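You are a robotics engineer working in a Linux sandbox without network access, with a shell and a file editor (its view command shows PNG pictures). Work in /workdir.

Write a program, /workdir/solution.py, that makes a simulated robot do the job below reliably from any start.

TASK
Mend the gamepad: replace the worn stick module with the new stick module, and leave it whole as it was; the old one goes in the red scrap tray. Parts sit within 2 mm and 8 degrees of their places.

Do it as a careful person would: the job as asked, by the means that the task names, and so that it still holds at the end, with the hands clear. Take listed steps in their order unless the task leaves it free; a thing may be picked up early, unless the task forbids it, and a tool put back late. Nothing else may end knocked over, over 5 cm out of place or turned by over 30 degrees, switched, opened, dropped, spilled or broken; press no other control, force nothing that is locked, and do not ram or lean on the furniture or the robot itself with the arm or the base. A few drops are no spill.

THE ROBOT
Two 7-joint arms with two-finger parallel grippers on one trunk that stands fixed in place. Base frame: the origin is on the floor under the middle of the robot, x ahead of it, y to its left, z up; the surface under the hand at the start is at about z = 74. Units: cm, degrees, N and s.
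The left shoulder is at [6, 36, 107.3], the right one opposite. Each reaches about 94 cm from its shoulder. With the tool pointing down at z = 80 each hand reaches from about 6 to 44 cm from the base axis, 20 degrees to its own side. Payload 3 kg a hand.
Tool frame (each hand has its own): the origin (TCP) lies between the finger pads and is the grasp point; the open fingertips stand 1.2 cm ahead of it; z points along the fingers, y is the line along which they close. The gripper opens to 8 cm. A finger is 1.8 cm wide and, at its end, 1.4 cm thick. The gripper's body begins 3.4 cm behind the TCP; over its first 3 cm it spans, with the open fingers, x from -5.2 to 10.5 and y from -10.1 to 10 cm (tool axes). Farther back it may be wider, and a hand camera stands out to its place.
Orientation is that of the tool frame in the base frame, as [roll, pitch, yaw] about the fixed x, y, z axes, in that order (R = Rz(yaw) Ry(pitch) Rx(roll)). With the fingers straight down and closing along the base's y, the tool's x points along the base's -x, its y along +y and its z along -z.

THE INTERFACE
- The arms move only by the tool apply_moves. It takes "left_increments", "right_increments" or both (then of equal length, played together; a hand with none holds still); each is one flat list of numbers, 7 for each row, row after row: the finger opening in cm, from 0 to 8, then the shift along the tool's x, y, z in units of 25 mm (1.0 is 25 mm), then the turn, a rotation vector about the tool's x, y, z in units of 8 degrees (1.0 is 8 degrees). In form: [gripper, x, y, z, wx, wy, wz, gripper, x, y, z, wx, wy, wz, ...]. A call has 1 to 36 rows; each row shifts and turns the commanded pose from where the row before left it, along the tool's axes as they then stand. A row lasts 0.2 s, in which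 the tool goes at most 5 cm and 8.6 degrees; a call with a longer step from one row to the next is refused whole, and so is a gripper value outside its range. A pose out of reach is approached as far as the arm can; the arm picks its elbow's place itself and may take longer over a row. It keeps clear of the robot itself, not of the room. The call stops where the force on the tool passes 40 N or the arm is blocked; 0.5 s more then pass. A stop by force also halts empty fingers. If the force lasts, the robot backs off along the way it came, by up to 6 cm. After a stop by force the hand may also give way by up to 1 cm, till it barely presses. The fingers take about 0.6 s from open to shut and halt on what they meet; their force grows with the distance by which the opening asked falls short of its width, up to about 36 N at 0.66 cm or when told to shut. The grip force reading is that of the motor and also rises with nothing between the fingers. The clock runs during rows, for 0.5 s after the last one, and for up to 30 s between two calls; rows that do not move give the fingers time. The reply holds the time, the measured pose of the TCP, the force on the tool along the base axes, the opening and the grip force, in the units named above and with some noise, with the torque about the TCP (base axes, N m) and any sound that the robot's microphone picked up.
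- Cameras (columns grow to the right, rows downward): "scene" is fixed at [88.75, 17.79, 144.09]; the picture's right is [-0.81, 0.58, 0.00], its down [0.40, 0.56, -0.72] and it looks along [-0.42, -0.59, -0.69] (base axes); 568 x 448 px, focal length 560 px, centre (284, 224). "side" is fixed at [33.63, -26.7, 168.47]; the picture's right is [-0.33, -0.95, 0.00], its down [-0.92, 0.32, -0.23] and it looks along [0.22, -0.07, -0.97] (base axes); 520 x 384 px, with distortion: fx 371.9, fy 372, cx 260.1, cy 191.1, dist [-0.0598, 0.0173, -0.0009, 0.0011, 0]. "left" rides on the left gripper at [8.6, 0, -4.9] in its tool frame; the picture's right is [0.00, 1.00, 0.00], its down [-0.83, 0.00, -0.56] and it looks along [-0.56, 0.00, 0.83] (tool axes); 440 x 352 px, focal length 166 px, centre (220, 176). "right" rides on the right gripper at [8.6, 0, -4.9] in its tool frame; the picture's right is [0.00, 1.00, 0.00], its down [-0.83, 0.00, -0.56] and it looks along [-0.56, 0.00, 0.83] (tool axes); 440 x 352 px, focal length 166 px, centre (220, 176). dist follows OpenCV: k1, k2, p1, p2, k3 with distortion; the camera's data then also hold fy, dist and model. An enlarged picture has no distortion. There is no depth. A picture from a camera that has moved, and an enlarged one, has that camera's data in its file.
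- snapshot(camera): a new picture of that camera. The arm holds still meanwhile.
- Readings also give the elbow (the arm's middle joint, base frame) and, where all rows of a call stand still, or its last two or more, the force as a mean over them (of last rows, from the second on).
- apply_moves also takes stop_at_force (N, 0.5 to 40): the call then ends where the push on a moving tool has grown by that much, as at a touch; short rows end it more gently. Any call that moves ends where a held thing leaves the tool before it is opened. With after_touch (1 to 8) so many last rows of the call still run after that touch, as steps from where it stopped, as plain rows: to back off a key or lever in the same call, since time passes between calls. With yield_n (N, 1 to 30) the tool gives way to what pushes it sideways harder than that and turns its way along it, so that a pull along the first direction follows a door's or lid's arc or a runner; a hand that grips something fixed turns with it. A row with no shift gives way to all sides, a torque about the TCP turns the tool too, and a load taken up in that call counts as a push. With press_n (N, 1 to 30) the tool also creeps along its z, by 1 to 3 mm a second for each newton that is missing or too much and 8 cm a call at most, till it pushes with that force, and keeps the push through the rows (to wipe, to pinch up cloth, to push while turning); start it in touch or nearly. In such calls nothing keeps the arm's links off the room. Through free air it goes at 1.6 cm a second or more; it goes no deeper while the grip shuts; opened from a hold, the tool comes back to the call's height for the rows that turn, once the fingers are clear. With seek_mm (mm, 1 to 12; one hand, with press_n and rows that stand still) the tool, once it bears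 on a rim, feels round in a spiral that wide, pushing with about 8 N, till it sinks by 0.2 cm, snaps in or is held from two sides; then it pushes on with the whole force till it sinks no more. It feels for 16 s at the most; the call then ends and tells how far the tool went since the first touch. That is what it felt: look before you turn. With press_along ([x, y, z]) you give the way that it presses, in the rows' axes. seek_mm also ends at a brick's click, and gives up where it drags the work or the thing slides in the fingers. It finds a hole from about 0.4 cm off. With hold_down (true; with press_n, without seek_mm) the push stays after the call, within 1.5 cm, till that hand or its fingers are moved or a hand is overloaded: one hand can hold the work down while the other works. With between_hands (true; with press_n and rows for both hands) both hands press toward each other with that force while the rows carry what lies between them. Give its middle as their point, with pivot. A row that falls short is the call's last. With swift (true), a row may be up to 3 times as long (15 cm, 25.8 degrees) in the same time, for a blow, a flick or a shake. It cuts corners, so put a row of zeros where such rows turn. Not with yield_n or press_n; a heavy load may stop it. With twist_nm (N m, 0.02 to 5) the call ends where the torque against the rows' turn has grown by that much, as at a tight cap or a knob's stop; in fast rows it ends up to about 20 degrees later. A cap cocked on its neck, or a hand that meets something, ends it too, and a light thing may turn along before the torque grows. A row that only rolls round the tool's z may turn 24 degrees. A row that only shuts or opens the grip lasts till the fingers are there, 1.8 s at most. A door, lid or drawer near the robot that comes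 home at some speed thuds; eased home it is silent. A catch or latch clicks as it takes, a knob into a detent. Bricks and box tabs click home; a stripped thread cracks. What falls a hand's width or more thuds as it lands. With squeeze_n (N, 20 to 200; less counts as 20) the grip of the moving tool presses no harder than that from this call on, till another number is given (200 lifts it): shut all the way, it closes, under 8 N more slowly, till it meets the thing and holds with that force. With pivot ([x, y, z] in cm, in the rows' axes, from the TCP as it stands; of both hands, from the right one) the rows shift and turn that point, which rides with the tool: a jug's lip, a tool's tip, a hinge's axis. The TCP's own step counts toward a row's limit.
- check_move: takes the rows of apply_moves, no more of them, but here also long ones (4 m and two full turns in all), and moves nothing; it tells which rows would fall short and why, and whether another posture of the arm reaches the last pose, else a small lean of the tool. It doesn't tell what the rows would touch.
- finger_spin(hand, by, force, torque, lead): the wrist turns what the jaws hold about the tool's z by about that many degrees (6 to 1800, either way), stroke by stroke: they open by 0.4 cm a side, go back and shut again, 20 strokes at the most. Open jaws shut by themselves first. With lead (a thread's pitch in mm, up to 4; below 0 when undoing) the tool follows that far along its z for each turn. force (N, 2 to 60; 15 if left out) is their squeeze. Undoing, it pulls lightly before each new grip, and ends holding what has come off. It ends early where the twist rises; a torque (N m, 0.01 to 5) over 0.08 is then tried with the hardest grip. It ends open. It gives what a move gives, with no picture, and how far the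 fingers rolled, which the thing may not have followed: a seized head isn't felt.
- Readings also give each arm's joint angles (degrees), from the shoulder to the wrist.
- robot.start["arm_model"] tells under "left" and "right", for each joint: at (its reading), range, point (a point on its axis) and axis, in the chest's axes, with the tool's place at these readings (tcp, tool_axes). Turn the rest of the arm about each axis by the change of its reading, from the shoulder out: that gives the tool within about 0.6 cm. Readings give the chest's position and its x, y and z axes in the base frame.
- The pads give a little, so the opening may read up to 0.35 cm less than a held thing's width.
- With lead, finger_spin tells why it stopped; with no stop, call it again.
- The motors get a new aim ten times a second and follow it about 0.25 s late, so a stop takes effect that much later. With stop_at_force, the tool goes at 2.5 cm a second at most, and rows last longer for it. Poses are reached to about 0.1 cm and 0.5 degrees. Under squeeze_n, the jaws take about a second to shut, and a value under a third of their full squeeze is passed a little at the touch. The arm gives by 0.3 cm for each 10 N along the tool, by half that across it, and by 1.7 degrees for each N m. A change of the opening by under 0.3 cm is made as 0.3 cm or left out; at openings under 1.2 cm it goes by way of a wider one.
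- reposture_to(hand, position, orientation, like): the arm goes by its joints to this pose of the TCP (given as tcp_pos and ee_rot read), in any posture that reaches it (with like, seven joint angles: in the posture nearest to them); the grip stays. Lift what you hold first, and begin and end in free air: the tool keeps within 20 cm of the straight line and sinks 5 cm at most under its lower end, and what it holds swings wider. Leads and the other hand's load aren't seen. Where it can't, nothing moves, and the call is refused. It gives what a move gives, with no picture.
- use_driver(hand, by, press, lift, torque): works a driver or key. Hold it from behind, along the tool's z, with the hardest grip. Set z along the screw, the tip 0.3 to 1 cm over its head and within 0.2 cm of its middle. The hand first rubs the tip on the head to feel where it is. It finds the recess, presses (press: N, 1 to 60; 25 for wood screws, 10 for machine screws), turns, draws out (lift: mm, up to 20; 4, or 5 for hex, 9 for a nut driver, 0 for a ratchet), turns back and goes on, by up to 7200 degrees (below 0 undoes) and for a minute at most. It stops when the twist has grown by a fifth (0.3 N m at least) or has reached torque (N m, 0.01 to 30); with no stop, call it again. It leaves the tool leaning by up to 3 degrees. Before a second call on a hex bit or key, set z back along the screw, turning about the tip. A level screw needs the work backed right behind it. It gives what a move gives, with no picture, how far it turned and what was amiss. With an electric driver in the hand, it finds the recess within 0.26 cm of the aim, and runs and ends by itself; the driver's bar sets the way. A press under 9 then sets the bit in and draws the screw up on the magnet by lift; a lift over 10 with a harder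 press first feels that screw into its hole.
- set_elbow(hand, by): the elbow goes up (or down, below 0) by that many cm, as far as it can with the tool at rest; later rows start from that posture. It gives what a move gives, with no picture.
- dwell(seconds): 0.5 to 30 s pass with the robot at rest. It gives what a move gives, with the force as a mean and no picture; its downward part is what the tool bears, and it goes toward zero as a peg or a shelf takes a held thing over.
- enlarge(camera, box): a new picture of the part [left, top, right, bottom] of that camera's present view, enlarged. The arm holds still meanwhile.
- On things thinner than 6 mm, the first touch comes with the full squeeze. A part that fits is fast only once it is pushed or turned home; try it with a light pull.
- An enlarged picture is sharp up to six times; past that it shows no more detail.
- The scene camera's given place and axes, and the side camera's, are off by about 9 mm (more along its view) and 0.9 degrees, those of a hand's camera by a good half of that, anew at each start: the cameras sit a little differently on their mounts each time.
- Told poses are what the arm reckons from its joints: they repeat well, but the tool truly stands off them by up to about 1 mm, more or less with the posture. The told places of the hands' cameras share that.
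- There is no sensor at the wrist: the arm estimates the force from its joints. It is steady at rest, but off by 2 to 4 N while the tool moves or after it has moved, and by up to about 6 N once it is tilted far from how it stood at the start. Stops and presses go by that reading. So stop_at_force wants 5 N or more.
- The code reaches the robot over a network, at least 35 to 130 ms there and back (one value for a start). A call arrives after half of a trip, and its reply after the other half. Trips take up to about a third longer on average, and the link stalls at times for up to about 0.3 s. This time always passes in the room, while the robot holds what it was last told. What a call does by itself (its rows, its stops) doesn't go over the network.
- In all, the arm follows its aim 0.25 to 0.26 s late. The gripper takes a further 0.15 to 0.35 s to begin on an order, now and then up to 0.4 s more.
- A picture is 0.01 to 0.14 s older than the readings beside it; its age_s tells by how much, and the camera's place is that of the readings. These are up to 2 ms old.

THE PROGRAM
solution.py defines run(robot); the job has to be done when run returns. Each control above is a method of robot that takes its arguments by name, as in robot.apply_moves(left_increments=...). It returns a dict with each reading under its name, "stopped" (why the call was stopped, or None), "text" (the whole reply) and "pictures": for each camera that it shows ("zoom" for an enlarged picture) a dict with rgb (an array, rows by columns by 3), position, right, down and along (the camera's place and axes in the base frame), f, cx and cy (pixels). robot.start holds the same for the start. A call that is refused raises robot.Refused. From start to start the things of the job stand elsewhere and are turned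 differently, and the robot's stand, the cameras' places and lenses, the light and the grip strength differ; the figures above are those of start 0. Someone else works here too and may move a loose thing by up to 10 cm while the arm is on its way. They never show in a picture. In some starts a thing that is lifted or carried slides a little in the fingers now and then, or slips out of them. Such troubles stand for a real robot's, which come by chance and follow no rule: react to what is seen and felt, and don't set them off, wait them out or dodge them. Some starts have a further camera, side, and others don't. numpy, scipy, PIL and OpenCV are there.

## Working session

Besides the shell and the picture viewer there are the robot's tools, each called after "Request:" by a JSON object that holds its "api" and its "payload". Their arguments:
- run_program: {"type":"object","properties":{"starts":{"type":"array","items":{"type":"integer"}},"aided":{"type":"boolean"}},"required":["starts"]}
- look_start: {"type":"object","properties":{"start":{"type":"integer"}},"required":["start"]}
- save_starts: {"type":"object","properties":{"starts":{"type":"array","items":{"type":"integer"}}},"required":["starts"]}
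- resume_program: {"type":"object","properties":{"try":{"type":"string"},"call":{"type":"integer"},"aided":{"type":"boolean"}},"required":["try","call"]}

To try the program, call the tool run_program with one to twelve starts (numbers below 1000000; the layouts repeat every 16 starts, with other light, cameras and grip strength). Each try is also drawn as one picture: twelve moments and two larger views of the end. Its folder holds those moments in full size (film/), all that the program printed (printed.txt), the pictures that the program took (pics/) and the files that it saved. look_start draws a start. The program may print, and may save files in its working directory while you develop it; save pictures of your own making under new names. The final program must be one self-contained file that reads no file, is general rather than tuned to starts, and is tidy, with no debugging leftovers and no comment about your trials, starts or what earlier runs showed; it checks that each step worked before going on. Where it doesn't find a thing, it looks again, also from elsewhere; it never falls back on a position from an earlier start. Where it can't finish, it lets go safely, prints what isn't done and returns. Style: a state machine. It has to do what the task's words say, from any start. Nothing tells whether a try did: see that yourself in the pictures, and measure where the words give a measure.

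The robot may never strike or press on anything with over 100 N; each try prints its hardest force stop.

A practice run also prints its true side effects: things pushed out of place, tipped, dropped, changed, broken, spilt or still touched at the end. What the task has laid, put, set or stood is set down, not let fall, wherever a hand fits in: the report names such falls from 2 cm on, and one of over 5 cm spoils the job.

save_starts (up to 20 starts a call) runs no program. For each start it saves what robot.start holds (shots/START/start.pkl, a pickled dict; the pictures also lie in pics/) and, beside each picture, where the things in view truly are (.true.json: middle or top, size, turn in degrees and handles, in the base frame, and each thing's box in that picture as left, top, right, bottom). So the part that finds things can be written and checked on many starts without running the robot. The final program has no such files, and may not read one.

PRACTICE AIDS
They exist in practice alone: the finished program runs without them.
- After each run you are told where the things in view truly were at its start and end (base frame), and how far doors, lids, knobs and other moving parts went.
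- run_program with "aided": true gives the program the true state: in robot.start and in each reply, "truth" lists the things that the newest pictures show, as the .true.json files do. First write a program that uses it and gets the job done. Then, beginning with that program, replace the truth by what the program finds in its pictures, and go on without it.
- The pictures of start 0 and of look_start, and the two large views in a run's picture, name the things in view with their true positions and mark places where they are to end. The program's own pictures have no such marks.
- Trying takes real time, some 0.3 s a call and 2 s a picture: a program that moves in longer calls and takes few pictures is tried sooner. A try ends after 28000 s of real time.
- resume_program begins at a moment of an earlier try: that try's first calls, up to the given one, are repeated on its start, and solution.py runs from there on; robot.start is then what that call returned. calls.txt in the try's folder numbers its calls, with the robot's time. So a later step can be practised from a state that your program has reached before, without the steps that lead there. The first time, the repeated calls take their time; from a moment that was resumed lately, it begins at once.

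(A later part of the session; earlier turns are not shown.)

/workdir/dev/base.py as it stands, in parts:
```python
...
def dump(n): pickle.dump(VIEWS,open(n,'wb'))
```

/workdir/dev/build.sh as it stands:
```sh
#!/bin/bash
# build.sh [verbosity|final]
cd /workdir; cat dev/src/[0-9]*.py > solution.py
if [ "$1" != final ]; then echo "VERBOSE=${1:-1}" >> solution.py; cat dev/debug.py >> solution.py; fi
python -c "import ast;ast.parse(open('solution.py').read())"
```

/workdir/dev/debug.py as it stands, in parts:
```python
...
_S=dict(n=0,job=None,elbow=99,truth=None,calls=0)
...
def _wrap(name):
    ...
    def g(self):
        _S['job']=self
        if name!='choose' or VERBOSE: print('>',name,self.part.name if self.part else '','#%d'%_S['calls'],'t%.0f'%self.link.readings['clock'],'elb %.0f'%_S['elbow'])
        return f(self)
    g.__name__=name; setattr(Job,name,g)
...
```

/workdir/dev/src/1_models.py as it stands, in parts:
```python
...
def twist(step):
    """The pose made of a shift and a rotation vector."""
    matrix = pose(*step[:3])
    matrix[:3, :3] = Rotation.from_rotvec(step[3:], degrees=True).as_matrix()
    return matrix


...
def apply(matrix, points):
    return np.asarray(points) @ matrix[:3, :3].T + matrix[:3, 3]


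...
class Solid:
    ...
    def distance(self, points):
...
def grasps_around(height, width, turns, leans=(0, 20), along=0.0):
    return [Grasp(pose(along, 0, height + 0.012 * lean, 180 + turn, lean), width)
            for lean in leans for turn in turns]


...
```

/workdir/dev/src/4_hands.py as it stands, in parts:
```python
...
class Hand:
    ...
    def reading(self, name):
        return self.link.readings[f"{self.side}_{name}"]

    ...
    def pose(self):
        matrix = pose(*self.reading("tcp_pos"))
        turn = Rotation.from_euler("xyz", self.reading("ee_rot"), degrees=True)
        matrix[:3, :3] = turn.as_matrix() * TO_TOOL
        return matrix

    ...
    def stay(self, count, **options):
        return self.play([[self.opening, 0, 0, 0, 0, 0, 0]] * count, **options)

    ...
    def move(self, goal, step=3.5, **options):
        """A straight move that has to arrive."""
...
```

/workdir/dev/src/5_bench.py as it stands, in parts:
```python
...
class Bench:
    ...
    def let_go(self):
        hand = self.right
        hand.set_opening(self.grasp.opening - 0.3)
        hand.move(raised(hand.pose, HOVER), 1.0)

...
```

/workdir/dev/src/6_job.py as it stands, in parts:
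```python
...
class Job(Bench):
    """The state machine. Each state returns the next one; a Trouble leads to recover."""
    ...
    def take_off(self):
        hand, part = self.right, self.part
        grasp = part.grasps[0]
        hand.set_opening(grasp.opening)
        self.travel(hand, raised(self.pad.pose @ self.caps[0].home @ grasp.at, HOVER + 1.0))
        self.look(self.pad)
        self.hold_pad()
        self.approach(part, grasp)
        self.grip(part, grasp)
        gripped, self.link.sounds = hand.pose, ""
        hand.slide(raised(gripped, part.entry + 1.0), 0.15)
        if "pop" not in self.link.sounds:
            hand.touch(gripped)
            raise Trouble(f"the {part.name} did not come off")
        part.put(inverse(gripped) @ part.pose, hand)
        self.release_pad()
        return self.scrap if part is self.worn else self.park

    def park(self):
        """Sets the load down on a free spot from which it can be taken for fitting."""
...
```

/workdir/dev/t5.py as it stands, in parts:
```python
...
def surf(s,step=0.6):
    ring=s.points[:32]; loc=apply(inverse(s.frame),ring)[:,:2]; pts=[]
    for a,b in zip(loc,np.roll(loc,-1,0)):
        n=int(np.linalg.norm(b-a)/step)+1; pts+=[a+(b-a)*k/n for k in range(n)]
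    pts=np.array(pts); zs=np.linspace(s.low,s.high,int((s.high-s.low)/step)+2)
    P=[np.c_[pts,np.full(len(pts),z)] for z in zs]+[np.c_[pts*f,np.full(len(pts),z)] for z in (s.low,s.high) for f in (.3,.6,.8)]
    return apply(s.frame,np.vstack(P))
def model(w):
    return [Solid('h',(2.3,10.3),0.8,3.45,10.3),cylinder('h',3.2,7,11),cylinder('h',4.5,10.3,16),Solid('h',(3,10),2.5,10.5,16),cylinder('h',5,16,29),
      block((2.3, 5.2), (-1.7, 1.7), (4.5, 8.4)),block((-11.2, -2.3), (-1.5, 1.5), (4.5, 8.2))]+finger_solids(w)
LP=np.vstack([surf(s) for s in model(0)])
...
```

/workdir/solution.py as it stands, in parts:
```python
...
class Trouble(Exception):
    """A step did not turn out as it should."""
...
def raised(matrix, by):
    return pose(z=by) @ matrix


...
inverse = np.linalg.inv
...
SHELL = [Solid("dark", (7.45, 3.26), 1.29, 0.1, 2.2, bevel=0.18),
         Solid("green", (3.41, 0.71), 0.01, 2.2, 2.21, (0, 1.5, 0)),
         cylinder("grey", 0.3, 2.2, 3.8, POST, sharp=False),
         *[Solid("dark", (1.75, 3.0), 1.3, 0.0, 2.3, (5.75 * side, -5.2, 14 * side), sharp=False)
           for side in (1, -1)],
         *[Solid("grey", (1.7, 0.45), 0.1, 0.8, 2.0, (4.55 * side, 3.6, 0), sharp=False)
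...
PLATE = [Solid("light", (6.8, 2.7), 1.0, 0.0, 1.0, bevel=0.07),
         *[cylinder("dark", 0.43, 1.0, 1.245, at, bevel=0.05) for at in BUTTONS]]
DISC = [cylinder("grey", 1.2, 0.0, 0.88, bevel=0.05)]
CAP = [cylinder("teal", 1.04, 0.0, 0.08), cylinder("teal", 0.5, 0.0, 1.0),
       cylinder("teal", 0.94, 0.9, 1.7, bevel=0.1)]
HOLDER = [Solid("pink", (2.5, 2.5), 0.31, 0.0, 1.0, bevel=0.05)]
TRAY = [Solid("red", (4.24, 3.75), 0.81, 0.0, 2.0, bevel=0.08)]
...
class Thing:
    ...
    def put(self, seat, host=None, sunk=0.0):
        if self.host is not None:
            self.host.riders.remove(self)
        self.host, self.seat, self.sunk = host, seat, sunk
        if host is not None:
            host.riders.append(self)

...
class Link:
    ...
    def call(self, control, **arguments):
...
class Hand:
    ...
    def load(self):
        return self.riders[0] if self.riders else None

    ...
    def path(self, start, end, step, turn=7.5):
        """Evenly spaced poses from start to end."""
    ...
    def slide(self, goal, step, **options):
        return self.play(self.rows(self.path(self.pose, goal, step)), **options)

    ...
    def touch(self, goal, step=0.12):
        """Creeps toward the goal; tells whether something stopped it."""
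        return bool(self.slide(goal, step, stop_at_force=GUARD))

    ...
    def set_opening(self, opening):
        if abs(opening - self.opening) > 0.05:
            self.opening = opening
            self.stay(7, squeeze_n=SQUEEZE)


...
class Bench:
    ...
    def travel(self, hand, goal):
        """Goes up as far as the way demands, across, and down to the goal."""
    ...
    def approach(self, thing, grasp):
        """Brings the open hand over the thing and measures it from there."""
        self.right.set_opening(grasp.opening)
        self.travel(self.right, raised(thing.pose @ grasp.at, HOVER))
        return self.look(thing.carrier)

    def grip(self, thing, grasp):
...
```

```bash
cd /workdir; python - <<'E'
s=open('dev/debug.py').read()
s=s.replace("        _S['job']=self\n","        _S['job']=self\n        if name not in('survey','feel_table'): _save(self,name)\n")
s+='''
import pickle as _pk, sys as _sys, types as _ty, os as _os
_CONST=dict(SHELL=SHELL,PLATE=PLATE,DISC=DISC,CAP=CAP,HOLDER=HOLDER,TRAY=TRAY)
_G=globals()
def _reg():
    m=_ty.ModuleType(Job.__module__); m.__dict__.update(_G); _sys.modules[Job.__module__]=m
def _save(job,name):
    if not CKPT: return
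    class P(_pk.Pickler):
        def persistent_id(s,o):
            if o is job.link.robot: return 'robot'
            if o is job.survey_views and name!='calibrate': return 'empty'
            if o is job.link.readings: return 'readings'
            for k,v in _CONST.items():
                if o is v: return k
    _reg()
    import gzip
    with gzip.open('ck_%03d.pkl'%_S['calls'],'wb',compresslevel=1) as f: P(f).dump((job,name,_S['n']))
def _load(robot,path):
    class U(_pk.Unpickler):
        def persistent_load(s,k): return robot if k=='robot' else [] if k=='empty' else dict(robot.start) if k=='readings' else _CONST[k]
    _reg(); import gzip
    job,name,_S['n']=U(gzip.open(path,'rb')).load(); _S['calls']=int(path[-7:-4]); _S['job']=job
    return job,name
def truth(job,*names):
    r=job.link.call('snapshot',camera='scene')
    for t in r.get('truth',[]):
        if any(n in t['name'] for n in names): print('     T',t['name'],t.get('centre'),t.get('yaw'),t.get('tilt'),t.get('foot_top_z'))
def run(robot):
    if RESUME:
        job,name=_load(robot,RESUME)
        if 'experiment' in _G: return experiment(job)
        job.clear_hands=getattr(job,name); job.run()
    else: Job(robot).run()
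'''
open('dev/debug.py','w').write(s)
open('dev/build.sh','w').write('''#!/bin/bash
# build.sh [verbosity|final] [checkpoint] [experiment file]
cd /workdir; cat dev/src/[0-9]*.py > solution.py
if [ "$1" != final ]; then echo "VERBOSE=${1:-1}; RESUME='${2:+/workdir/$2}'; CKPT=${CKPT:-1}" >> solution.py; cat dev/debug.py $3 >> solution.py; fi
python -c "import ast;ast.parse(open('solution.py').read())"
''')
s=open('dev/src/6_job.py').read()
old=s[s.index("        hand.set_opening(grasp.opening)\n        self.travel(hand, raised(self.pad.pose @ self.caps[0]"):s.index("        part.put(inverse(gripped) @ part.pose, hand)")]
new='''        self.approach(part, grasp)
        if part.name == "left cap":
            raise Trouble("stop")
        self.link.sounds = ""
        self.grip(part, grasp)
        gripped = hand.pose
        hand.slide(raised(gripped, part.entry + 1.0), 0.15)
        if "pop" not in self.link.sounds:
            hand.touch(gripped)
            raise Trouble(f"the {part.name} did not come off")
'''
open('dev/src/6_job.py','w').write(s.replace(old,new))
E
dev/build.sh 1
```

```text
(no output)
```

Request:
{"api": "run_program", "payload": {"starts": [0], "aided": true}}

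```text
start 0: the program ran to its end; ended at 110 s after 62 calls; force stops 0; side effects: none; picture: runs/029_start0/film.png
truly, at the start (base frame, cm): gamepad shell middle [48.5, -26.6, 75.9], turned -104.0 degrees; stick module middle [60.9, -18.2, 76.0], turned -112.0 degrees; faceplate middle [50.5, -27.1, 76.8], turned -104.0 degrees; thumb cap middle [50.0, -25.0, 78.1], turned -104.0 degrees; thumb cap middle [49.1, -28.7, 78.1], turned -104.0 degrees; direction disc middle [52.2, -22.6, 77.7], turned -104.0 degrees; red scrap tray top [65.8, -31.8, 74.4], turned 56.0 degrees; blue plug middle [52.4, -2.4, 74.6], turned -90.0 degrees; blue plug middle [52.4, 2.4, 74.6], turned -90.0 degrees; blue lead middle [41.2, 0.0, 74.3]; orange plug middle [52.4, 8.6, 74.5], turned -90.0 degrees; orange lead middle [41.2, 11.0, 74.3]; pink parts holder middle [60.9, -18.2, 74.5], turned -112.0 degrees; orange plug middle [52.4, 13.4, 74.5], turned -90.0 degrees; green plug middle [52.7, 19.6, 74.6], turned -90.0 degrees; green lead middle [41.2, 22.0, 74.3]
truly, at the end (base frame, cm): gamepad shell middle [48.4, -26.6, 75.9], turned -104.0 degrees; stick module middle [60.9, -18.2, 76.0], turned -112.0 degrees; stick module middle [49.0, -28.7, 76.8], turned -104.0 degrees; faceplate middle [50.4, -27.1, 76.8], turned -104.0 degrees; thumb cap middle [50.0, -25.0, 78.1], turned -104.0 degrees; thumb cap middle [43.6, -37.9, 74.9], turned -104.0 degrees; direction disc middle [52.1, -22.6, 77.7], turned -104.0 degrees; red scrap tray top [65.8, -31.8, 74.4], turned 56.0 degrees; pink parts holder middle [60.9, -18.2, 74.5], turned -112.0 degrees; red scrap tray middle [65.8, -31.8, 75.0], turned -124.0 degrees; blue plug middle [52.4, -2.4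, 74.6], turned -90.0 degrees; blue lead middle [41.2, 0.0, 74.3]; blue plug middle [52.4, 2.4, 74.6], turned -90.0 degrees; gamepad leaflet middle [84.6, -31.9, 87.3], turned -94.0 degrees; orange plug middle [52.4, 8.6, 74.5], turned -90.0 degrees; green lead middle [41.2, 22.0, 74.3]
> survey  #4 t8 elb 99
> feel_table  #10 t13 elb 99
   #15 r [44.98, -39.55, 75.21] [179.9, 0.0, -179.6] F [-0.8, -0.9, 2.7] w 0.0 {} stopped in row 13 (right hand): the force on the tool changed by as much as was asked; the commanded pose now lies on the row's line, as far along as the tool got
> calibrate  #16 t32 elb 21
   f1 fit gamepad (50.60 -27.12 74.01 y-103.4 t0.0) d [ 0.13 -0.04  0.  ] [ 0.   0.  -1.4] right 0.97 left  1.00 facep 1.00 gamep 0.88 direc 0.94 [ 0.01 -0.07  0.46 -0.21 -0.21 -0.14]
   f2 fit gamepad (50.45 -27.04 74.01 y-103.4 t0.0) d [-0.04 -0.17  0.  ] [ 0.  0. -0.] right 0.98 left  1.00 facep 1.00 gamep 0.84 direc 0.97 [ 0.13 -0.12  0.44 -0.04 -0.26 -0.2 ]
   f3 fit gamepad (50.47 -27.07 74.01 y-103.1 t0.0) d [0.03 0.02 0.  ] [0.  0.  0.3] right 1.00 left  1.00 facep 0.99 gamep 0.88 direc 0.97 [-0.3   0.07  0.48  0.29  0.46 -0.06]
   f4 fit gamepad (50.46 -27.10 74.01 y-102.9 t0.0) d [0.03 0.   0.  ] [0.  0.  0.2] right 0.98 left  1.00 facep 0.98 gamep 0.86 direc 0.97 [-0.02  0.03  0.42  0.2   0.07 -0.48]
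   f5 fit gamepad (50.46 -27.10 74.01 y-102.9 t0.0) d [-0.01 -0.    0.  ] [ 0.  0. -0.] right 0.99 left  1.00 facep 0.99 gamep 0.89 direc 0.98 [-0.04  0.04  0.42  0.22  0.09 -0.43]
   f6 fit gamepad (50.47 -27.10 74.01 y-102.9 t0.0) d [0.01 0.   0.  ] [ 0.  0. -0.] right 0.99 left  1.00 facep 0.99 gamep 0.89 direc 0.97 [-0.04  0.03  0.41  0.19  0.08 -0.43]
> choose  #34 t57 elb 21
> take_off right cap #37 t66 elb 21
   f7 fit gamepad (50.39 -27.06 74.01 y-102.9 t0.0) d [-0.03 -0.09  0.  ] [0.  0.  0.1] right 0.94 left  0.98 facep 1.00 gamep 0.57 direc 1.00 
   #46 r [49.08, -28.67, 80.98] [-179.9, 0.1, -103.2] F [-1.1, 0.3, 0.0] w 1.75 {} heard: pop
> park right cap #46 t83 elb 21
   f8 HAND right cap (49.00 -28.73 79.25 y-102.9 t0.5) d [ 0.08 -0.08  0.04] [-0.5  0.  -0. ] right 1.00 
   f9 fit right cap (43.52 -37.92 74.01 y-101.8 t0.0) d [-0.04 -0.02  0.  ] [0.  0.  1.1] right 1.00 
> choose right cap #54 t95 elb 21
> take_off left cap #58 t102 elb 21
   f10 fit gamepad (50.36 -27.09 74.01 y-103.3 t0.0) d [ 0.04 -0.02  0.  ] [ 0.   0.  -0.4] gamep 0.96 direc 1.00 left  1.00 facep 1.00 
take_off: stop
> recover left cap #62 t110 elb 21
not done: the worn module is not in the tray
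not done: the new module is not on the pad
not done: the right cap is not on the pad
```

```bash
cd /workdir; ls -la runs/029_start0/*.pkl; mkdir -p dev/exp; cat > dev/exp/e1.py <<'E'
def pull(job,part,grasp,steps):
    hand=job.right; job.part=part
    job.approach(part,grasp); job.link.sounds=''
    job.grip(part,grasp); print('gripped',hand.reading('force'),job.link.sounds); g=hand.pose
    for dz in steps:
        hand.slide(raised(g,dz),0.1); hand.stay(2)
        print('  dz',dz,hand.reading('tcp_pos'),hand.reading('force'),job.link.sounds)
        if 'pop' in job.link.sounds: break
    truth(job,'shell',part.name[-3:])
    if 'pop' not in job.link.sounds: return False
    hand.slide(raised(g,part.entry+1),0.3)
    part.put(inverse(g)@part.pose,hand)
    truth(job,'shell',part.name[-3:]); return True
def experiment(job):
    S=(0.1,0.2,0.3,0.45,0.6,0.8,1.0,1.3,1.6,2.0)
    pull(job,job.caps[1],job.caps[1].grasps[0],S); job.park()
    disc=job.covers[2]
    pull(job,disc,disc.grasps[0],S)
    job.park()
E
dev/build.sh 1 runs/029_start0/ck_058.pkl dev/exp/e1.py
```

```text
-rw-r--r-- 1 agent agent 6802698 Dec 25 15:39 runs/029_start0/ck_016.pkl
-rw-r--r-- 1 agent agent 1699164 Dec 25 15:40 runs/029_start0/ck_034.pkl
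-rw-r--r-- 1 agent agent 1699168 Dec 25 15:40 runs/029_start0/ck_037.pkl
-rw-r--r-- 1 agent agent 1700125 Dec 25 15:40 runs/029_start0/ck_046.pkl
-rw-r--r-- 1 agent agent 1699754 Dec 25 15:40 runs/029_start0/ck_054.pkl
-rw-r--r-- 1 agent agent 1699754 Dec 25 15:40 runs/029_start0/ck_058.pkl
-rw-r--r-- 1 agent agent 1699754 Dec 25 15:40 runs/029_start0/ck_062.pkl
```

Request:
{"api": "resume_program", "payload": {"try": "029_start0", "call": 58, "aided": true}}

```text
start 0: the program crashed; ended at 165 s after 53 calls; force stops 0; side effects: gp cross is still touched; picture: runs/030_start0/film.png
truly, at the start (base frame, cm): gamepad shell middle [48.5, -26.6, 75.9], turned -104.0 degrees; stick module middle [60.9, -18.2, 76.0], turned -112.0 degrees; faceplate middle [50.5, -27.1, 76.8], turned -104.0 degrees; thumb cap middle [50.0, -25.0, 78.1], turned -104.0 degrees; thumb cap middle [49.1, -28.7, 78.1], turned -104.0 degrees; direction disc middle [52.2, -22.6, 77.7], turned -104.0 degrees; red scrap tray top [65.8, -31.8, 74.4], turned 56.0 degrees; blue plug middle [52.4, -2.4, 74.6], turned -90.0 degrees; blue plug middle [52.4, 2.4, 74.6], turned -90.0 degrees; blue lead middle [41.2, 0.0, 74.3]; orange plug middle [52.4, 8.6, 74.5], turned -90.0 degrees; orange lead middle [41.2, 11.0, 74.3]; pink parts holder middle [60.9, -18.2, 74.5], turned -112.0 degrees; orange plug middle [52.4, 13.4, 74.5], turned -90.0 degrees; green plug middle [52.7, 19.6, 74.6], turned -90.0 degrees; green lead middle [41.2, 22.0, 74.3]
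truly, at the end (base frame, cm): gamepad shell middle [48.5, -26.2, 77.1], turned -103.0 degrees; stick module middle [60.9, -18.2, 76.0], turned -112.0 degrees; stick module middle [49.1, -28.4, 77.7], turned -103.0 degrees; faceplate middle [50.4, -26.8, 78.1], turned -103.0 degrees; thumb cap middle [40.6, -24.5, 74.9], turned -104.0 degrees; thumb cap middle [43.6, -37.9, 74.9], turned -104.0 degrees; direction disc middle [52.0, -22.5, 79.7], turned -104.0 degrees; worn stick module middle [49.9, -24.7, 78.4], turned -103.0 degrees; red scrap tray top [65.8, -31.8, 74.4], turned 56.0 degrees; pink parts holder middle [60.9, -18.2, 74.5], turned -112.0 degrees; red scrap tray middle [65.8, -31.8, 75.0], turned -124.0 degrees; blue plug middle [52.4, -2.4, 74.6], turned -90.0 degrees; blue plug middle [52.4, 2.4, 74.6], turned -90.0 degrees; blue lead middle [41.2, 0.0, 74.3]; orange plug middle [52.4, 8.6, 74.5], turned -90.0 degrees; gamepad leaflet middle [84.6, -31.9, 87.3], turned -94.0 degrees
12] [-1.0, 3.1, 0.3] heard: pop
     T gamepad shell [48.4, -26.6, 75.9] -104.0 0 [74.0, 77.8]
     T thumb cap [49.9, -25.0, 78.2] -104.0 0 [77.3, 79.1]
     T thumb cap [43.6, -37.9, 74.9] -104.0 0 [74.0, 75.7]
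     T gamepad shell [48.4, -26.6, 75.9] -104.0 0 [74.0, 77.8]
     T thumb cap [49.9, -25.0, 80.0] -104.0 0 [79.2, 80.9]
     T thumb cap [43.6, -37.9, 74.9] -104.0 0 [74.0, 75.7]
> park left cap #71 t119 elb 23
   f11 HAND left cap (49.84 -25.09 79.22 y-103.3 t0.1) d [ 0.07 -0.01  0.03] [-0.1 -0.1  0. ] left  1.00 
   #75 r [40.66, -24.46, 75.8] [-179.9, 0.0, -103.2] F [-0.3, 0.6, 2.7] w 1.75 {} stopped in row 7 (right hand): the force on the tool changed by as much as was asked; the commanded pose now lies on the row's line, as far along as the tool got
   f12 fit left cap (40.58 -24.50 74.01 y-103.1 t0.0) d [-0.04 -0.01  0.  ] [0.  0.  0.2] left  1.00 
   f13 fit gamepad (50.33 -27.12 74.01 y-103.0 t0.0) d [0.03 0.02 0.  ] [0.  0.  0.2] direc 0.97 facep 1.00 gamep 1.00 
gripped [0.4, 0.9, 2.1] 
  dz 0.1 [52.03, -22.66, 78.56] [-0.1, 0.3, 1.5] 
  dz 0.2 [52.03, -22.66, 78.79] [0.0, 0.1, -1.7] 
  dz 0.3 [52.03, -22.66, 78.8] [-0.1, 0.1, -1.5] 
  dz 0.45 [52.03, -22.67, 79.0] [-0.6, 0.3, -2.3] 
  dz 0.6 [52.03, -22.64, 79.05] [-0.6, 0.2, -2.3] 
  dz 0.8 [52.06, -22.63, 79.37] [-0.6, 0.6, -3.4] 
  dz 1.0 [51.99, -22.58, 79.53] [-0.6, 0.8, -3.0] 
  dz 1.3 [52.03, -22.71, 79.82] [-0.1, 1.3, -2.3] 
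  dz 1.6 [52.07, -22.65, 80.1] [-0.5, 0.1, -3.8] 
  dz 2.0 [51.99, -22.57, 80.57] [0.3, -0.4, -4.5] 
     T gamepad shell [48.5, -26.2, 77.1] -103.0 10 [73.9, 80.4]
     T direction disc [52.0, -22.5, 79.7] -104.0 10 [79.1, 80.4]
> park direction disc #111 t165 elb 23
Traceback (most recent call last):
  File "solution.py", line 1328, in run
    if 'experiment' in _G: return experiment(job)
                                  ~~~~~~~~~~^^^^^
  File "solution.py", line 1349, in experiment
    job.park()
    ~~~~~~~~^^
  File "solution.py", line 1294, in g
    return f(self)
  File "solution.py", line 1165, in park
    self.check_load()
    ~~~~~~~~~~~~~~~^^
  File "solution.py", line 816, in check_load
    view = self.close_view(load.solids(), 0.8)
                           ^^^^^^^^^^^
AttributeError: 'NoneType' object has no attribute 'solids'
```

```bash
cd /workdir; head -12 runs/030_start0/printed.txt | cut -c1-200; cat > dev/t6.py <<'E'
import sys; sys.path.insert(0,'dev')
from t5 import *
LO=np.vstack([surf(s) for s in model(8)])
def d2(P,L,R,w):
    P=apply(inverse(R)@L,P); return min(s.distance(P).min() for s in model(w))
for name,(u,v,z,w) in dict(disc=(-4.8,.6,4.58,2.3),mod=(-1.9,-.9,3.55,1.9)).items():
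  print(name)
  for off in (0,-4.7,4.7):
   for al in (-20,0,20,40,60,80):
    out=''
    for lean in (20,28):
      L=pose(-6.15,-6.2,3.5,al)@pose(.4,off,0,lean=lean)
      for rl in (0,20):
        res=[(min(d2(LO if off else LP,L,pose(u,v,z+h,180+a,rl),w) for h in (0,1.0)),a) for a in (range(-30,100,10) if name=='disc' else (0,90))]
        out+='  l%d r%d: %4.1f @%3d'%(lean,rl,*max(res))
    print(off,al,out)
E
python dev/t6.py
```

```text
   f10 fit gamepad (50.32 -27.09 74.01 y-103.3 t0.0) d [ 0.04 -0.06  0.  ] [ 0.   0.  -0.4] direc 1.00 left  1.00 facep 1.00 gamep 0.99 
gripped [0.0, 2.4, 1.5] 
   #67 r [49.9, -25.0, 79.12] [-179.9, 0.0, -103.2] F [-1.4, 2.9, 0.1] w 1.75 {} heard: pop
  dz 0.1 [49.91, -25.0, 79.12] [-1.0, 3.1, 0.3] heard: pop
     T gamepad shell [48.4, -26.6, 75.9] -104.0 0 [74.0, 77.8]
     T thumb cap [49.9, -25.0, 78.2] -104.0 0 [77.3, 79.1]
     T thumb cap [43.6, -37.9, 74.9] -104.0 0 [74.0, 75.7]
     T gamepad shell [48.4, -26.6, 75.9] -104.0 0 [74.0, 77.8]
     T thumb cap [49.9, -25.0, 80.0] -104.0 0 [79.2, 80.9]
     T thumb cap [43.6, -37.9, 74.9] -104.0 0 [74.0, 75.7]
> park left cap #71 t119 elb 23
   f11 HAND left cap (49.84 -25.09 79.22 y-103.3 t0.1) d [ 0.07 -0.01  0.03] [-0.1 -0.1  0. ] left  1.00 
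disc
0 -20   l20 r0: -2.6 @ 30  l20 r20: -0.8 @-20  l28 r0: -2.1 @ 10  l28 r20: -0.8 @ 30
0 0   l20 r0: -1.8 @ 30  l20 r20: -0.8 @ 70  l28 r0: -0.8 @ 40  l28 r20: -0.5 @ 20
0 20   l20 r0: -0.8 @ 50  l20 r20:  0.0 @ 40  l28 r0: -0.5 @ 40  l28 r20:  0.6 @ 40
0 40   l20 r0: -0.0 @ 60  l20 r20:  0.7 @ 40  l28 r0:  0.2 @ 40  l28 r20:  0.9 @ 40
0 60   l20 r0:  0.0 @ 80  l20 r20:  0.0 @ 90  l28 r0:  0.0 @ 80  l28 r20:  0.7 @ 70
0 80   l20 r0:  0.0 @ 90  l20 r20:  0.2 @ 80  l28 r0:  0.0 @ 90  l28 r20:  1.0 @ 80
-4.7 -20   l20 r0: -2.0 @ 70  l20 r20:  0.0 @ 70  l28 r0: -1.2 @  0  l28 r20:  0.0 @ 70
-4.7 0   l20 r0: -0.8 @ 70  l20 r20:  0.0 @ 90  l28 r0: -0.4 @ 50  l28 r20:  0.2 @ 90
-4.7 20   l20 r0:  0.0 @ 60  l20 r20:  0.5 @ 90  l28 r0:  0.0 @ 70  l28 r20:  1.1 @ 80
-4.7 40   l20 r0:  0.0 @ 80  l20 r20:  1.5 @ 50  l28 r0:  0.4 @ 80  l28 r20:  2.3 @ 50
-4.7 60   l20 r0:  0.5 @ 60  l20 r20:  2.6 @ 70  l28 r0:  1.2 @ 60  l28 r20:  3.1 @ 70
-4.7 80   l20 r0:  0.9 @ 80  l20 r20:  1.2 @ 80  l28 r0:  1.2 @ 80  l28 r20:  1.9 @ 70
4.7 -20   l20 r0: -3.7 @ 60  l20 r20: -1.6 @ 10  l28 r0: -2.8 @ 30  l28 r20: -1.3 @ 10
4.7 0   l20 r0: -2.7 @ 60  l20 r20: -0.9 @ 30  l28 r0: -1.8 @ 10  l28 r20: -0.8 @ 40
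4.7 20   l20 r0: -1.6 @ 30  l20 r20: -0.8 @ 20  l28 r0: -0.9 @ 50  l28 r20: -0.1 @ 20
4.7 40   l20 r0: -0.6 @ 40  l20 r20:  0.0 @ 60  l28 r0:  0.0 @ 40  l28 r20:  0.0 @ 60
4.7 60   l20 r0:  0.0 @ 60  l20 r20:  0.1 @ 80  l28 r0:  0.0 @ 70  l28 r20:  0.7 @ 50
4.7 80   l20 r0:  0.9 @ 80  l20 r20:  1.5 @ 80  l28 r0:  1.4 @ 80  l28 r20:  1.9 @ 90
mod
0 -20   l20 r0: -1.6 @  0  l20 r20: -0.8 @  0  l28 r0: -0.8 @  0  l28 r20: -0.3 @  0
0 0   l20 r0: -0.8 @  0  l20 r20: -0.1 @  0  l28 r0: -0.8 @  0  l28 r20:  0.8 @  0
0 20   l20 r0: -0.8 @  0  l20 r20: -0.5 @  0  l28 r0: -0.8 @  0  l28 r20:  0.4 @  0
0 40   l20 r0: -0.8 @  0  l20 r20: -0.8 @ 90  l28 r0: -0.8 @ 90  l28 r20: -0.7 @  0
0 60   l20 r0: -0.8 @ 90  l20 r20: -0.1 @ 90  l28 r0: -0.6 @ 90  l28 r20:  0.2 @ 90
0 80   l20 r0: -0.8 @ 90  l20 r20:  0.2 @ 90  l28 r0: -0.1 @ 90  l28 r20:  0.4 @ 90
-4.7 -20   l20 r0: -0.8 @  0  l20 r20:  0.0 @  0  l28 r0: -0.5 @  0  l28 r20:  0.0 @  0
-4.7 0   l20 r0: -0.8 @  0  l20 r20: -0.1 @  0  l28 r0: -0.8 @  0  l28 r20:  0.8 @  0
-4.7 20   l20 r0: -0.8 @  0  l20 r20: -0.7 @ 90  l28 r0: -0.8 @ 90  l28 r20: -0.7 @ 90
-4.7 40   l20 r0: -0.8 @ 90  l20 r20: -0.3 @ 90  l28 r0: -0.8 @ 90  l28 r20: -0.0 @ 90
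-4.7 60   l20 r0: -0.5 @ 90  l20 r20:  0.2 @ 90  l28 r0: -0.2 @ 90  l28 r20:  1.0 @ 90
-4.7 80   l20 r0: -0.4 @ 90  l20 r20:  0.0 @ 90  l28 r0:  0.0 @ 90  l28 r20:  0.0 @ 90
4.7 -20   l20 r0: -2.4 @  0  l20 r20: -0.8 @  0  l28 r0: -1.8 @  0  l28 r20: -0.8 @  0
4.7 0   l20 r0: -1.6 @  0  l20 r20: -0.1 @  0  l28 r0: -0.8 @  0  l28 r20:  0.0 @  0
4.7 20   l20 r0: -0.8 @  0  l20 r20:  0.0 @  0  l28 r0: -0.5 @  0  l28 r20:  0.0 @  0
4.7 40   l20 r0: -0.8 @  0  l20 r20: -0.7 @  0  l28 r0: -0.8 @  0  l28 r20: -0.3 @  0
4.7 60   l20 r0: -0.9 @ 90  l20 r20: -0.8 @ 90  l28 r0: -0.8 @ 90  l28 r20: -0.8 @ 90
4.7 80   l20 r0: -0.8 @ 90  l20 r20: -0.0 @ 90  l28 r0: -0.8 @ 90  l28 r20:  0.9 @ 90
```

```bash
cd /workdir; wc -l runs/030_start0/calls.txt; sed -n 68,82p runs/030_start0/calls.txt; ls runs/030_start0/*.pkl; python - <<'E'
s=open('dev/exp/e1.py').read()
s=s[:s.index('def experiment')]+'''def experiment(job):
    S=(0.1,0.2,0.3,0.45,0.6,0.8,1.0)
    job.park(); _save(job,'choose')
    disc=job.covers[2]
    if pull(job,disc,grasps_around(1.38,2.3,(66,),(0,))[0],S): job.park()
'''
open('dev/exp/e1.py','w').write(s)
E
dev/build.sh 1 runs/030_start0/ck_071.pkl dev/exp/e1.py
```

```text
111 runs/030_start0/calls.txt
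68 116.8 s apply_moves
69 116.8 s snapshot
70 118.8 s apply_moves
71 118.8 s snapshot
72 119.0 s enlarge
73 120.7 s apply_moves
74 123.6 s apply_moves
75 125.9 s apply_moves
76 128.3 s apply_moves
77 129.6 s apply_moves
78 129.7 s enlarge
79 132.1 s apply_moves
80 132.8 s apply_moves
81 134.2 s apply_moves
82 134.2 s enlarge
runs/030_start0/ck_071.pkl
runs/030_start0/ck_111.pkl
```

Request:
{"api": "resume_program", "payload": {"try": "030_start0", "call": 71, "aided": true}}

```text
start 0: the program crashed; ended at 143 s after 18 calls; force stops 0; side effects: gp module worn is still touched; picture: runs/031_start0/film.png
truly, at the start (base frame, cm): gamepad shell middle [48.5, -26.6, 75.9], turned -104.0 degrees; stick module middle [60.9, -18.2, 76.0], turned -112.0 degrees; faceplate middle [50.5, -27.1, 76.8], turned -104.0 degrees; thumb cap middle [50.0, -25.0, 78.1], turned -104.0 degrees; thumb cap middle [49.1, -28.7, 78.1], turned -104.0 degrees; direction disc middle [52.2, -22.6, 77.7], turned -104.0 degrees; red scrap tray top [65.8, -31.8, 74.4], turned 56.0 degrees; blue plug middle [52.4, -2.4, 74.6], turned -90.0 degrees; blue plug middle [52.4, 2.4, 74.6], turned -90.0 degrees; blue lead middle [41.2, 0.0, 74.3]; orange plug middle [52.4, 8.6, 74.5], turned -90.0 degrees; orange lead middle [41.2, 11.0, 74.3]; pink parts holder middle [60.9, -18.2, 74.5], turned -112.0 degrees; orange plug middle [52.4, 13.4, 74.5], turned -90.0 degrees; green plug middle [52.7, 19.6, 74.6], turned -90.0 degrees; green lead middle [41.2, 22.0, 74.3]
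truly, at the end (base frame, cm): gamepad shell middle [48.4, -26.6, 75.9], turned -104.0 degrees; stick module middle [60.9, -18.2, 76.0], turned -112.0 degrees; stick module middle [49.0, -28.7, 76.8], turned -104.0 degrees; faceplate middle [50.3, -27.1, 76.8], turned -104.0 degrees; thumb cap middle [40.5, -24.4, 74.9], turned -104.0 degrees; thumb cap middle [43.6, -37.9, 74.9], turned -104.0 degrees; direction disc middle [52.1, -22.6, 77.7], turned -104.0 degrees; worn stick module middle [49.9, -25.0, 76.8], turned -104.0 degrees; red scrap tray top [65.8, -31.8, 74.4], turned 56.0 degrees; pink parts holder middle [60.9, -18.2, 74.5], turned -112.0 degrees; red scrap tray middle [65.8, -31.8, 75.0], turned -124.0 degrees; blue plug middle [52.4, -2.4, 74.6], turned -90.0 degrees; blue plug middle [52.4, 2.4, 74.6], turned -90.0 degrees; blue lead middle [41.2, 0.0, 74.3]; orange plug middle [52.4, 8.6, 74.5], turned -90.0 degrees; gamepad leaflet middle [84.6, -31.9, 87.3], turned -94.0 degrees
> park left cap #71 t119 elb 99
   f11 HAND left cap (49.82 -25.10 79.24 y-103.3 t0.1) d [ 0.07 -0.01  0.03] [-0.1 -0.1  0. ] left  1.00 
   #75 r [40.56, -24.41, 75.8] [179.8, 0.6, -103.2] F [0.3, -0.3, -0.5] w 1.75 {} stopped in row 7 (right hand): the force on the tool changed by as much as was asked; the commanded pose now lies on the row's line, as far along as the tool got
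   f12 fit left cap (40.46 -24.45 74.01 y-103.7 t0.0) d [-0.02 -0.01  0.  ] [ 0.   0.  -0.4] left  1.00 
   f13 fit gamepad (50.35 -27.14 74.01 y-102.8 t0.0) d [0.04 0.04 0.  ] [0.  0.  0.4] gamep 1.00 direc 0.89 facep 1.00 
   #89 r [52.03, -22.58, 79.45] [-179.9, 0.2, -36.9] F [-0.8, 0.4, 1.1] w 4.05 {} stopped in row 8 (right hand): the force on the tool changed by as much as was asked; the commanded pose now lies on the row's line, as far along as the tool got
Traceback (most recent call last):
  File "solution.py", line 1328, in run
    if 'experiment' in _G: return experiment(job)
                                  ~~~~~~~~~~^^^^^
  File "solution.py", line 1348, in experiment
    if pull(job,disc,grasps_around(1.38,2.3,(66,),(0,))[0],S): job.park()
       ~~~~^^^^^^^^^^^^^^^^^^^^^^^^^^^^^^^^^^^^^^^^^^^^^^^^^^
  File "solution.py", line 1334, in pull
    job.grip(part,grasp); print('gripped',hand.reading('force'),job.link.sounds); g=hand.pose
    ~~~~~~~~^^^^^^^^^^^^
  File "solution.py", line 908, in grip
    hand.move(at, 0.4, stop_at_force=GUARD)
    ~~~~~~~~~^^^^^^^^^^^^^^^^^^^^^^^^^^^^^^
  File "solution.py", line 654, in move
    raise Trouble(f"the {self.side} hand was stopped: {stopped}")
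<run_path>.Trouble: the right hand was stopped: stopped in row 8 (right hand): the force on the tool changed by as much as was asked; the commanded pose now lies on the row's line, as far along as the tool got
```

```bash
cd /workdir; ls runs/031_start0/*.pkl; python - <<'E'
s=open('dev/exp/e1.py').read()
s=s[:s.index('def experiment')]+'''def experiment(job):
    S=(0.1,0.2,0.3,0.45,0.6,0.8,1.0)
    disc=job.covers[2]; hand=job.right
    if pull(job,disc,grasps_around(1.38,2.3,(100,),(0,))[0],S): return
    hand.move(disc.pose@job.grasp.at,0.2); job.let_go()
    job.approach(disc,disc.grasps[0]); job.grip(disc,disc.grasps[0]); g=hand.pose
    for ax in (0,1):
      for a in (1.5,-1.5,3,-3,5,-5):
        w=[0,0,0,0,0,0]; w[3+ax]=a
        hand.slide(g@pose(z=-1)@twist(w)@pose(z=1.1),0.3); hand.stay(2)
        print('  tilt',ax,a,hand.reading('tcp_pos'),hand.reading('force'),hand.reading('ft_torque'),job.link.sounds)
        truth(job,'shell','disc')
        if 'pop' in job.link.sounds: return
'''
open('dev/exp/e1.py','w').write(s)
E
dev/build.sh 1 runs/031_start0/ck_078.pkl dev/exp/e1.py
```

```text
runs/031_start0/ck_071.pkl
runs/031_start0/ck_078.pkl
```

Request:
{"api": "resume_program", "payload": {"try": "031_start0", "call": 78, "aided": true}}

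```text
start 0: the program ran to its end; ended at 203 s after 77 calls; force stops 0; side effects: gp cross is still touched; picture: runs/032_start0/film.png
truly, at the start (base frame, cm): gamepad shell middle [48.5, -26.6, 75.9], turned -104.0 degrees; stick module middle [60.9, -18.2, 76.0], turned -112.0 degrees; faceplate middle [50.5, -27.1, 76.8], turned -104.0 degrees; thumb cap middle [50.0, -25.0, 78.1], turned -104.0 degrees; thumb cap middle [49.1, -28.7, 78.1], turned -104.0 degrees; direction disc middle [52.2, -22.6, 77.7], turned -104.0 degrees; red scrap tray top [65.8, -31.8, 74.4], turned 56.0 degrees; blue plug middle [52.4, -2.4, 74.6], turned -90.0 degrees; blue plug middle [52.4, 2.4, 74.6], turned -90.0 degrees; blue lead middle [41.2, 0.0, 74.3]; orange plug middle [52.4, 8.6, 74.5], turned -90.0 degrees; orange lead middle [41.2, 11.0, 74.3]; pink parts holder middle [60.9, -18.2, 74.5], turned -112.0 degrees; orange plug middle [52.4, 13.4, 74.5], turned -90.0 degrees; green plug middle [52.7, 19.6, 74.6], turned -90.0 degrees; green lead middle [41.2, 22.0, 74.3]
truly, at the end (base frame, cm): gamepad shell middle [48.5, -26.7, 75.9], turned -102.0 degrees; stick module middle [60.9, -18.2, 76.0], turned -112.0 degrees; stick module middle [49.1, -28.8, 76.8], turned -102.0 degrees; faceplate middle [50.4, -27.1, 76.9], turned -102.0 degrees; thumb cap middle [40.5, -24.4, 74.9], turned -104.0 degrees; direction disc middle [52.0, -22.6, 77.7], turned -103.0 degrees; worn stick module middle [49.9, -25.1, 76.8], turned -102.0 degrees; red scrap tray top [65.8, -31.8, 74.4], turned 56.0 degrees; pink parts holder middle [60.9, -18.2, 74.5], turned -112.0 degrees; red scrap tray middle [65.8, -31.8, 75.0], turned -124.0 degrees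; blue plug middle [52.4, -2.4, 74.6], turned -90.0 degrees; blue plug middle [52.4, 2.4, 74.6], turned -90.0 degrees; blue lead middle [41.2, 0.0, 74.3]; orange plug middle [52.4, 8.6, 74.5], turned -90.0 degrees; gamepad leaflet middle [84.6, -31.9, 87.3], turned -94.0 degrees; lens brush middle [42.0, 44.0, 78.4], turned -90.0 degrees
7.14 74.01 y-102.6 t0.0) d [-0.03 -0.    0.  ] [0.  0.  0.4] facep 1.00 direc 0.97 gamep 0.97 
  tilt 0 1.5 [52.06, -22.56, 78.75] [-1.5, 0.7, 0.7] [-0.07, -0.06, 0.13] 
     T gamepad shell [48.4, -26.6, 76.0] -103.0 1 [74.0, 78.0]
     T direction disc [52.0, -22.6, 77.7] -103.0 1 [77.2, 78.2]
  tilt 0 -1.5 [51.97, -22.56, 78.76] [-1.5, 1.1, 0.4] [-0.18, 0.02, 0.07] 
     T gamepad shell [48.4, -26.6, 76.0] -103.0 1 [74.0, 77.9]
     T direction disc [52.0, -22.6, 77.7] -103.0 1 [77.3, 78.2]
  tilt 0 3 [52.12, -22.62, 78.82] [0.4, 3.0, 0.2] [-0.31, 0.05, 0.12] 
     T gamepad shell [48.4, -26.7, 76.1] -103.0 2 [74.0, 78.2]
     T direction disc [52.1, -22.6, 77.8] -103.0 2 [77.3, 78.3]
  tilt 0 -3 [51.94, -22.57, 78.85] [1.0, -1.2, -0.9] [-0.06, 0.22, 0.14] 
     T gamepad shell [48.4, -26.7, 76.0] -103.0 1 [74.0, 78.0]
     T direction disc [52.0, -22.6, 77.8] -103.0 2 [77.3, 78.3]
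  tilt 0 5 [52.26, -22.58, 78.85] [3.8, 2.3, 0.4] [-0.17, -0.05, 0.22] 
     T gamepad shell [48.5, -26.7, 76.2] -102.0 3 [74.0, 78.4]
     T direction disc [52.2, -22.6, 77.8] -103.0 4 [77.3, 78.3]
  tilt 0 -5 [51.84, -22.52, 78.84] [1.6, 0.4, 3.3] [0.09, 0.35, 0.19] 
     T gamepad shell [48.4, -26.7, 76.0] -102.0 1 [74.0, 77.9]
     T direction disc [51.9, -22.5, 77.7] -103.0 2 [77.3, 78.2]
  tilt 1 1.5 [51.97, -22.47, 78.75] [-1.3, 1.0, 2.4] [-0.16, -0.12, 0.01] 
     T gamepad shell [48.4, -26.7, 75.9] -102.0 0 [74.0, 77.8]
     T direction disc [52.0, -22.5, 77.7] -103.0 1 [77.2, 78.1]
  tilt 1 -1.5 [52.04, -22.59, 78.78] [-3.1, 2.3, 2.6] [-0.23, -0.01, 0.21] 
     T gamepad shell [48.5, -26.7, 76.0] -102.0 1 [74.0, 78.1]
     T direction disc [52.0, -22.5, 77.7] -103.0 2 [77.2, 78.2]
  tilt 1 3 [52.14, -22.61, 78.76] [-1.6, -0.1, -1.8] [0.0, -0.03, 0.09] 
     T gamepad shell [48.5, -26.8, 75.9] -102.0 0 [74.0, 77.9]
     T direction disc [52.1, -22.6, 77.7] -104.0 1 [77.2, 78.1]
  tilt 1 -3 [51.97, -22.49, 78.77] [0.0, 0.9, -0.6] [-0.03, -0.01, 0.15] 
     T gamepad shell [48.5, -26.6, 75.9] -102.0 0 [74.0, 77.8]
     T direction disc [52.0, -22.4, 77.7] -103.0 0 [77.2, 78.1]
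  tilt 1 5 [52.08, -22.53, 78.77] [0.5, -0.3, -1.7] [0.08, -0.05, 0.09] 
     T gamepad shell [48.5, -26.7, 75.9] -102.0 0 [74.0, 77.8]
     T direction disc [52.0, -22.6, 77.7] -103.0 0 [77.2, 78.1]
  tilt 1 -5 [51.98, -22.65, 78.78] [0.0, 2.0, -1.1] [-0.32, 0.0, 0.12] 
     T gamepad shell [48.5, -26.7, 75.9] -102.0 0 [74.0, 77.9]
     T direction disc [52.0, -22.6, 77.7] -103.0 0 [77.2, 78.2]
```

```bash
cd /workdir; head -14 runs/032_start0/printed.txt | cut -c1-200
```

```text
   f13 fit gamepad (50.38 -27.17 74.01 y-103.0 t0.0) d [0.07 0.08 0.  ] [0.  0.  0.3] facep 0.99 direc 1.00 gamep 1.00 
gripped [-1.3, 1.0, 0.2] 
  dz 0.1 [52.03, -22.58, 78.65] [-1.3, 0.6, -1.7] 
  dz 0.2 [52.05, -22.59, 78.76] [-0.8, 1.3, -2.5] 
  dz 0.3 [51.98, -22.66, 78.95] [-0.2, 0.9, -3.6] 
  dz 0.45 [52.06, -22.53, 79.05] [-0.8, 0.1, -3.4] 
  dz 0.6 [52.08, -22.54, 79.22] [-0.4, 0.7, -4.2] 
  dz 0.8 [52.0, -22.61, 79.4] [-0.7, 1.1, -3.2] 
  dz 1.0 [52.04, -22.56, 79.62] [-0.4, 0.6, -3.6] 
     T gamepad shell [48.4, -26.6, 76.9] -104.0 0 [74.9, 78.8]
     T direction disc [52.1, -22.6, 78.7] -104.0 0 [78.2, 79.1]
   f14 fit gamepad (50.39 -27.14 74.01 y-102.6 t0.0) d [-0.03 -0.    0.  ] [0.  0.  0.4] facep 1.00 direc 0.97 gamep 0.97 
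  tilt 0 1.5 [52.06, -22.56, 78.75] [-1.5, 0.7, 0.7] [-0.07, -0.06, 0.13] 
     T gamepad shell [48.4, -26.6, 76.0] -103.0 1 [74.0, 78.0]
```

```bash
cd /workdir; cat > dev/t6.py <<'E'
import sys; sys.path.insert(0,'dev')
from t5 import *
LO={w:np.vstack([surf(s) for s in model(w)]) for w in (0,4,8)}
def d2(P,L,R,w):
    P=apply(inverse(R)@L,P); return min(s.distance(P).min() for s in model(w))
AL=(0,10,20,30,40,50,60,70,90)
for name,(u,v,z,w) in dict(disc=(-4.8,.6,4.8,2.3),cap=(-1.9,-.9,5.2,1.8),mod=(-1.9,-.9,3.85,1.9)).items():
  print(name,AL)
  for wl,off in ((0,0),(8,-4.7)):
   for al in (10,25,40,55):
    out=''
    L=pose(-6.15,-6.3,3.5,al)@pose(.3,off,0,lean=28)
    for rl in (15,28):
        out+='  r%d:'%rl+' '.join('%4.1f'%min(d2(LO[wl],L,pose(u,v,z+h,180+a,rl),w) for h in (0,0.8)) for a in AL)
    print('%4.1f'%off,al,out)
E
python dev/t6.py
```

```text
disc (0, 10, 20, 30, 40, 50, 60, 70, 90)
 0.0 10   r15:-0.8 -0.8 -0.6  0.0 -0.5 -0.8 -0.8 -0.8 -1.5  r28:-0.8 -0.5  0.3  0.4  0.0 -0.3 -0.7 -0.8 -0.8
 0.0 25   r15:-0.8 -0.8 -0.5  0.5  0.7  0.6 -0.1 -0.8 -0.8  r28:-0.8 -0.6  0.4  1.3  1.7  1.5  0.6 -0.3 -0.8
 0.0 40   r15:-0.8 -0.8 -0.6  0.4  1.0  0.4  0.0  0.1 -0.8  r28:-0.8 -0.7  0.1  1.2  1.3  1.3  1.5  1.5 -0.6
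 0.0 55   r15:-0.8 -0.8 -0.6  0.2  0.4  0.1  0.2  0.2  0.1  r28:-0.8 -0.7  0.1  1.0  1.4  1.5  1.7  1.8  0.8
-4.7 10   r15:-0.8 -0.7  0.0  0.0  0.0  0.0  0.0  0.1  0.2  r28:-0.8 -0.5  1.0  1.4  1.4  1.3  1.0  1.0  0.9
-4.7 25   r15:-0.8 -0.8 -0.6  0.9  1.0  0.8  0.7  0.9  0.7  r28:-0.8 -0.8  0.2  1.7  2.6  2.4  2.2  2.1  1.3
-4.7 40   r15:-0.8 -0.8 -0.8 -0.2  1.4  2.0  1.8  1.9  1.5  r28:-0.8 -0.8 -0.6  0.7  2.3  3.2  3.3  3.3  2.1
-4.7 55   r15:-0.8 -0.8 -0.8 -0.8  0.0  1.5  2.8  2.7  2.4  r28:-0.8 -0.8 -0.8 -0.5  0.8  2.4  3.7  3.9  3.3
cap (0, 10, 20, 30, 40, 50, 60, 70, 90)
 0.0 10   r15:-0.0  1.0  0.5  0.0  0.1 -0.4 -0.8 -0.8 -1.0  r28: 0.8  1.4  1.3  1.4  1.5  0.3 -0.7 -0.8 -0.8
 0.0 25   r15:-0.1  0.7  0.0  0.1  0.2  0.2  0.0 -0.8 -0.8  r28: 0.6  1.3  1.5  1.7  1.8  1.8  0.9 -0.4 -0.8
 0.0 40   r15:-0.2  0.3  0.3  0.4  0.6  0.5  0.3  0.3 -0.8  r28: 0.2  1.5  1.7  1.9  2.1  2.0  1.8  1.5 -0.5
 0.0 55   r15:-0.8 -0.5  0.3  0.5  0.5  0.6  0.6  0.5  0.3  r28:-0.8 -0.1  1.0  1.8  1.9  2.1  2.1  1.9  0.9
-4.7 10   r15:-0.4  1.0  1.9  1.7  1.7  1.9  1.5  0.7 -0.8  r28: 0.4  1.9  3.2  3.2  3.0  2.5  1.9  1.4 -0.2
-4.7 25   r15:-0.8 -0.2  1.2  2.5  2.6  2.6  2.4  1.5 -0.5  r28:-0.7  0.5  2.1  3.5  3.9  3.7  3.1  2.5  0.3
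-4.7 40   r15:-0.8 -0.8 -0.1  1.2  2.6  2.2  2.0  2.0  0.2  r28:-0.8 -0.5  0.7  2.1  3.4  3.3  3.4  3.4  1.1
-4.7 55   r15:-0.8 -0.8 -0.8 -0.0  1.1  1.4  1.0  1.1  1.2  r28:-0.8 -0.8 -0.2  0.8  2.0  2.4  2.5  2.7  2.1
mod (0, 10, 20, 30, 40, 50, 60, 70, 90)
 0.0 10   r15: 0.2  1.2  0.6  0.0  0.0 -0.7 -0.8 -0.8 -1.4  r28: 1.2  1.2  0.9  0.8  0.9 -0.1 -0.8 -0.8 -0.8
 0.0 25   r15: 0.0  0.5  0.0  0.0  0.0  0.0 -0.4 -0.8 -0.8  r28: 1.0  0.7  0.8  1.0  1.2  1.2  0.4 -0.6 -0.8
 0.0 40   r15:-0.6  0.0  0.0  0.0  0.2  0.1  0.0  0.0 -0.8  r28:-0.2  0.8  1.1  1.3  1.5  1.4  1.2  0.9 -0.8
 0.0 55   r15:-0.8 -0.8 -0.2  0.1  0.1  0.2  0.2  0.1 -0.2  r28:-0.8 -0.5  0.3  1.2  1.3  1.5  1.5  1.3  0.3
-4.7 10   r15:-0.3  1.3  1.3  1.1  1.1  1.3  1.1  0.4 -0.8  r28: 0.8  2.2  2.8  2.6  2.5  2.5  2.0  1.3 -0.3
-4.7 25   r15:-0.8 -0.0  1.5  2.2  2.0  2.0  2.0  1.1 -0.7  r28:-0.5  0.9  2.4  3.2  3.5  3.4  2.9  2.0  0.0
-4.7 40   r15:-0.8 -0.8  0.1  1.5  2.7  2.1  1.8  1.8 -0.1  r28:-0.8 -0.3  1.1  2.4  3.1  2.9  3.0  3.0  0.7
-4.7 55   r15:-0.8 -0.8 -0.8  0.2  1.4  1.3  0.8  0.8  0.6  r28:-0.8 -0.8  0.1  1.2  2.1  1.9  1.9  2.2  1.6
```

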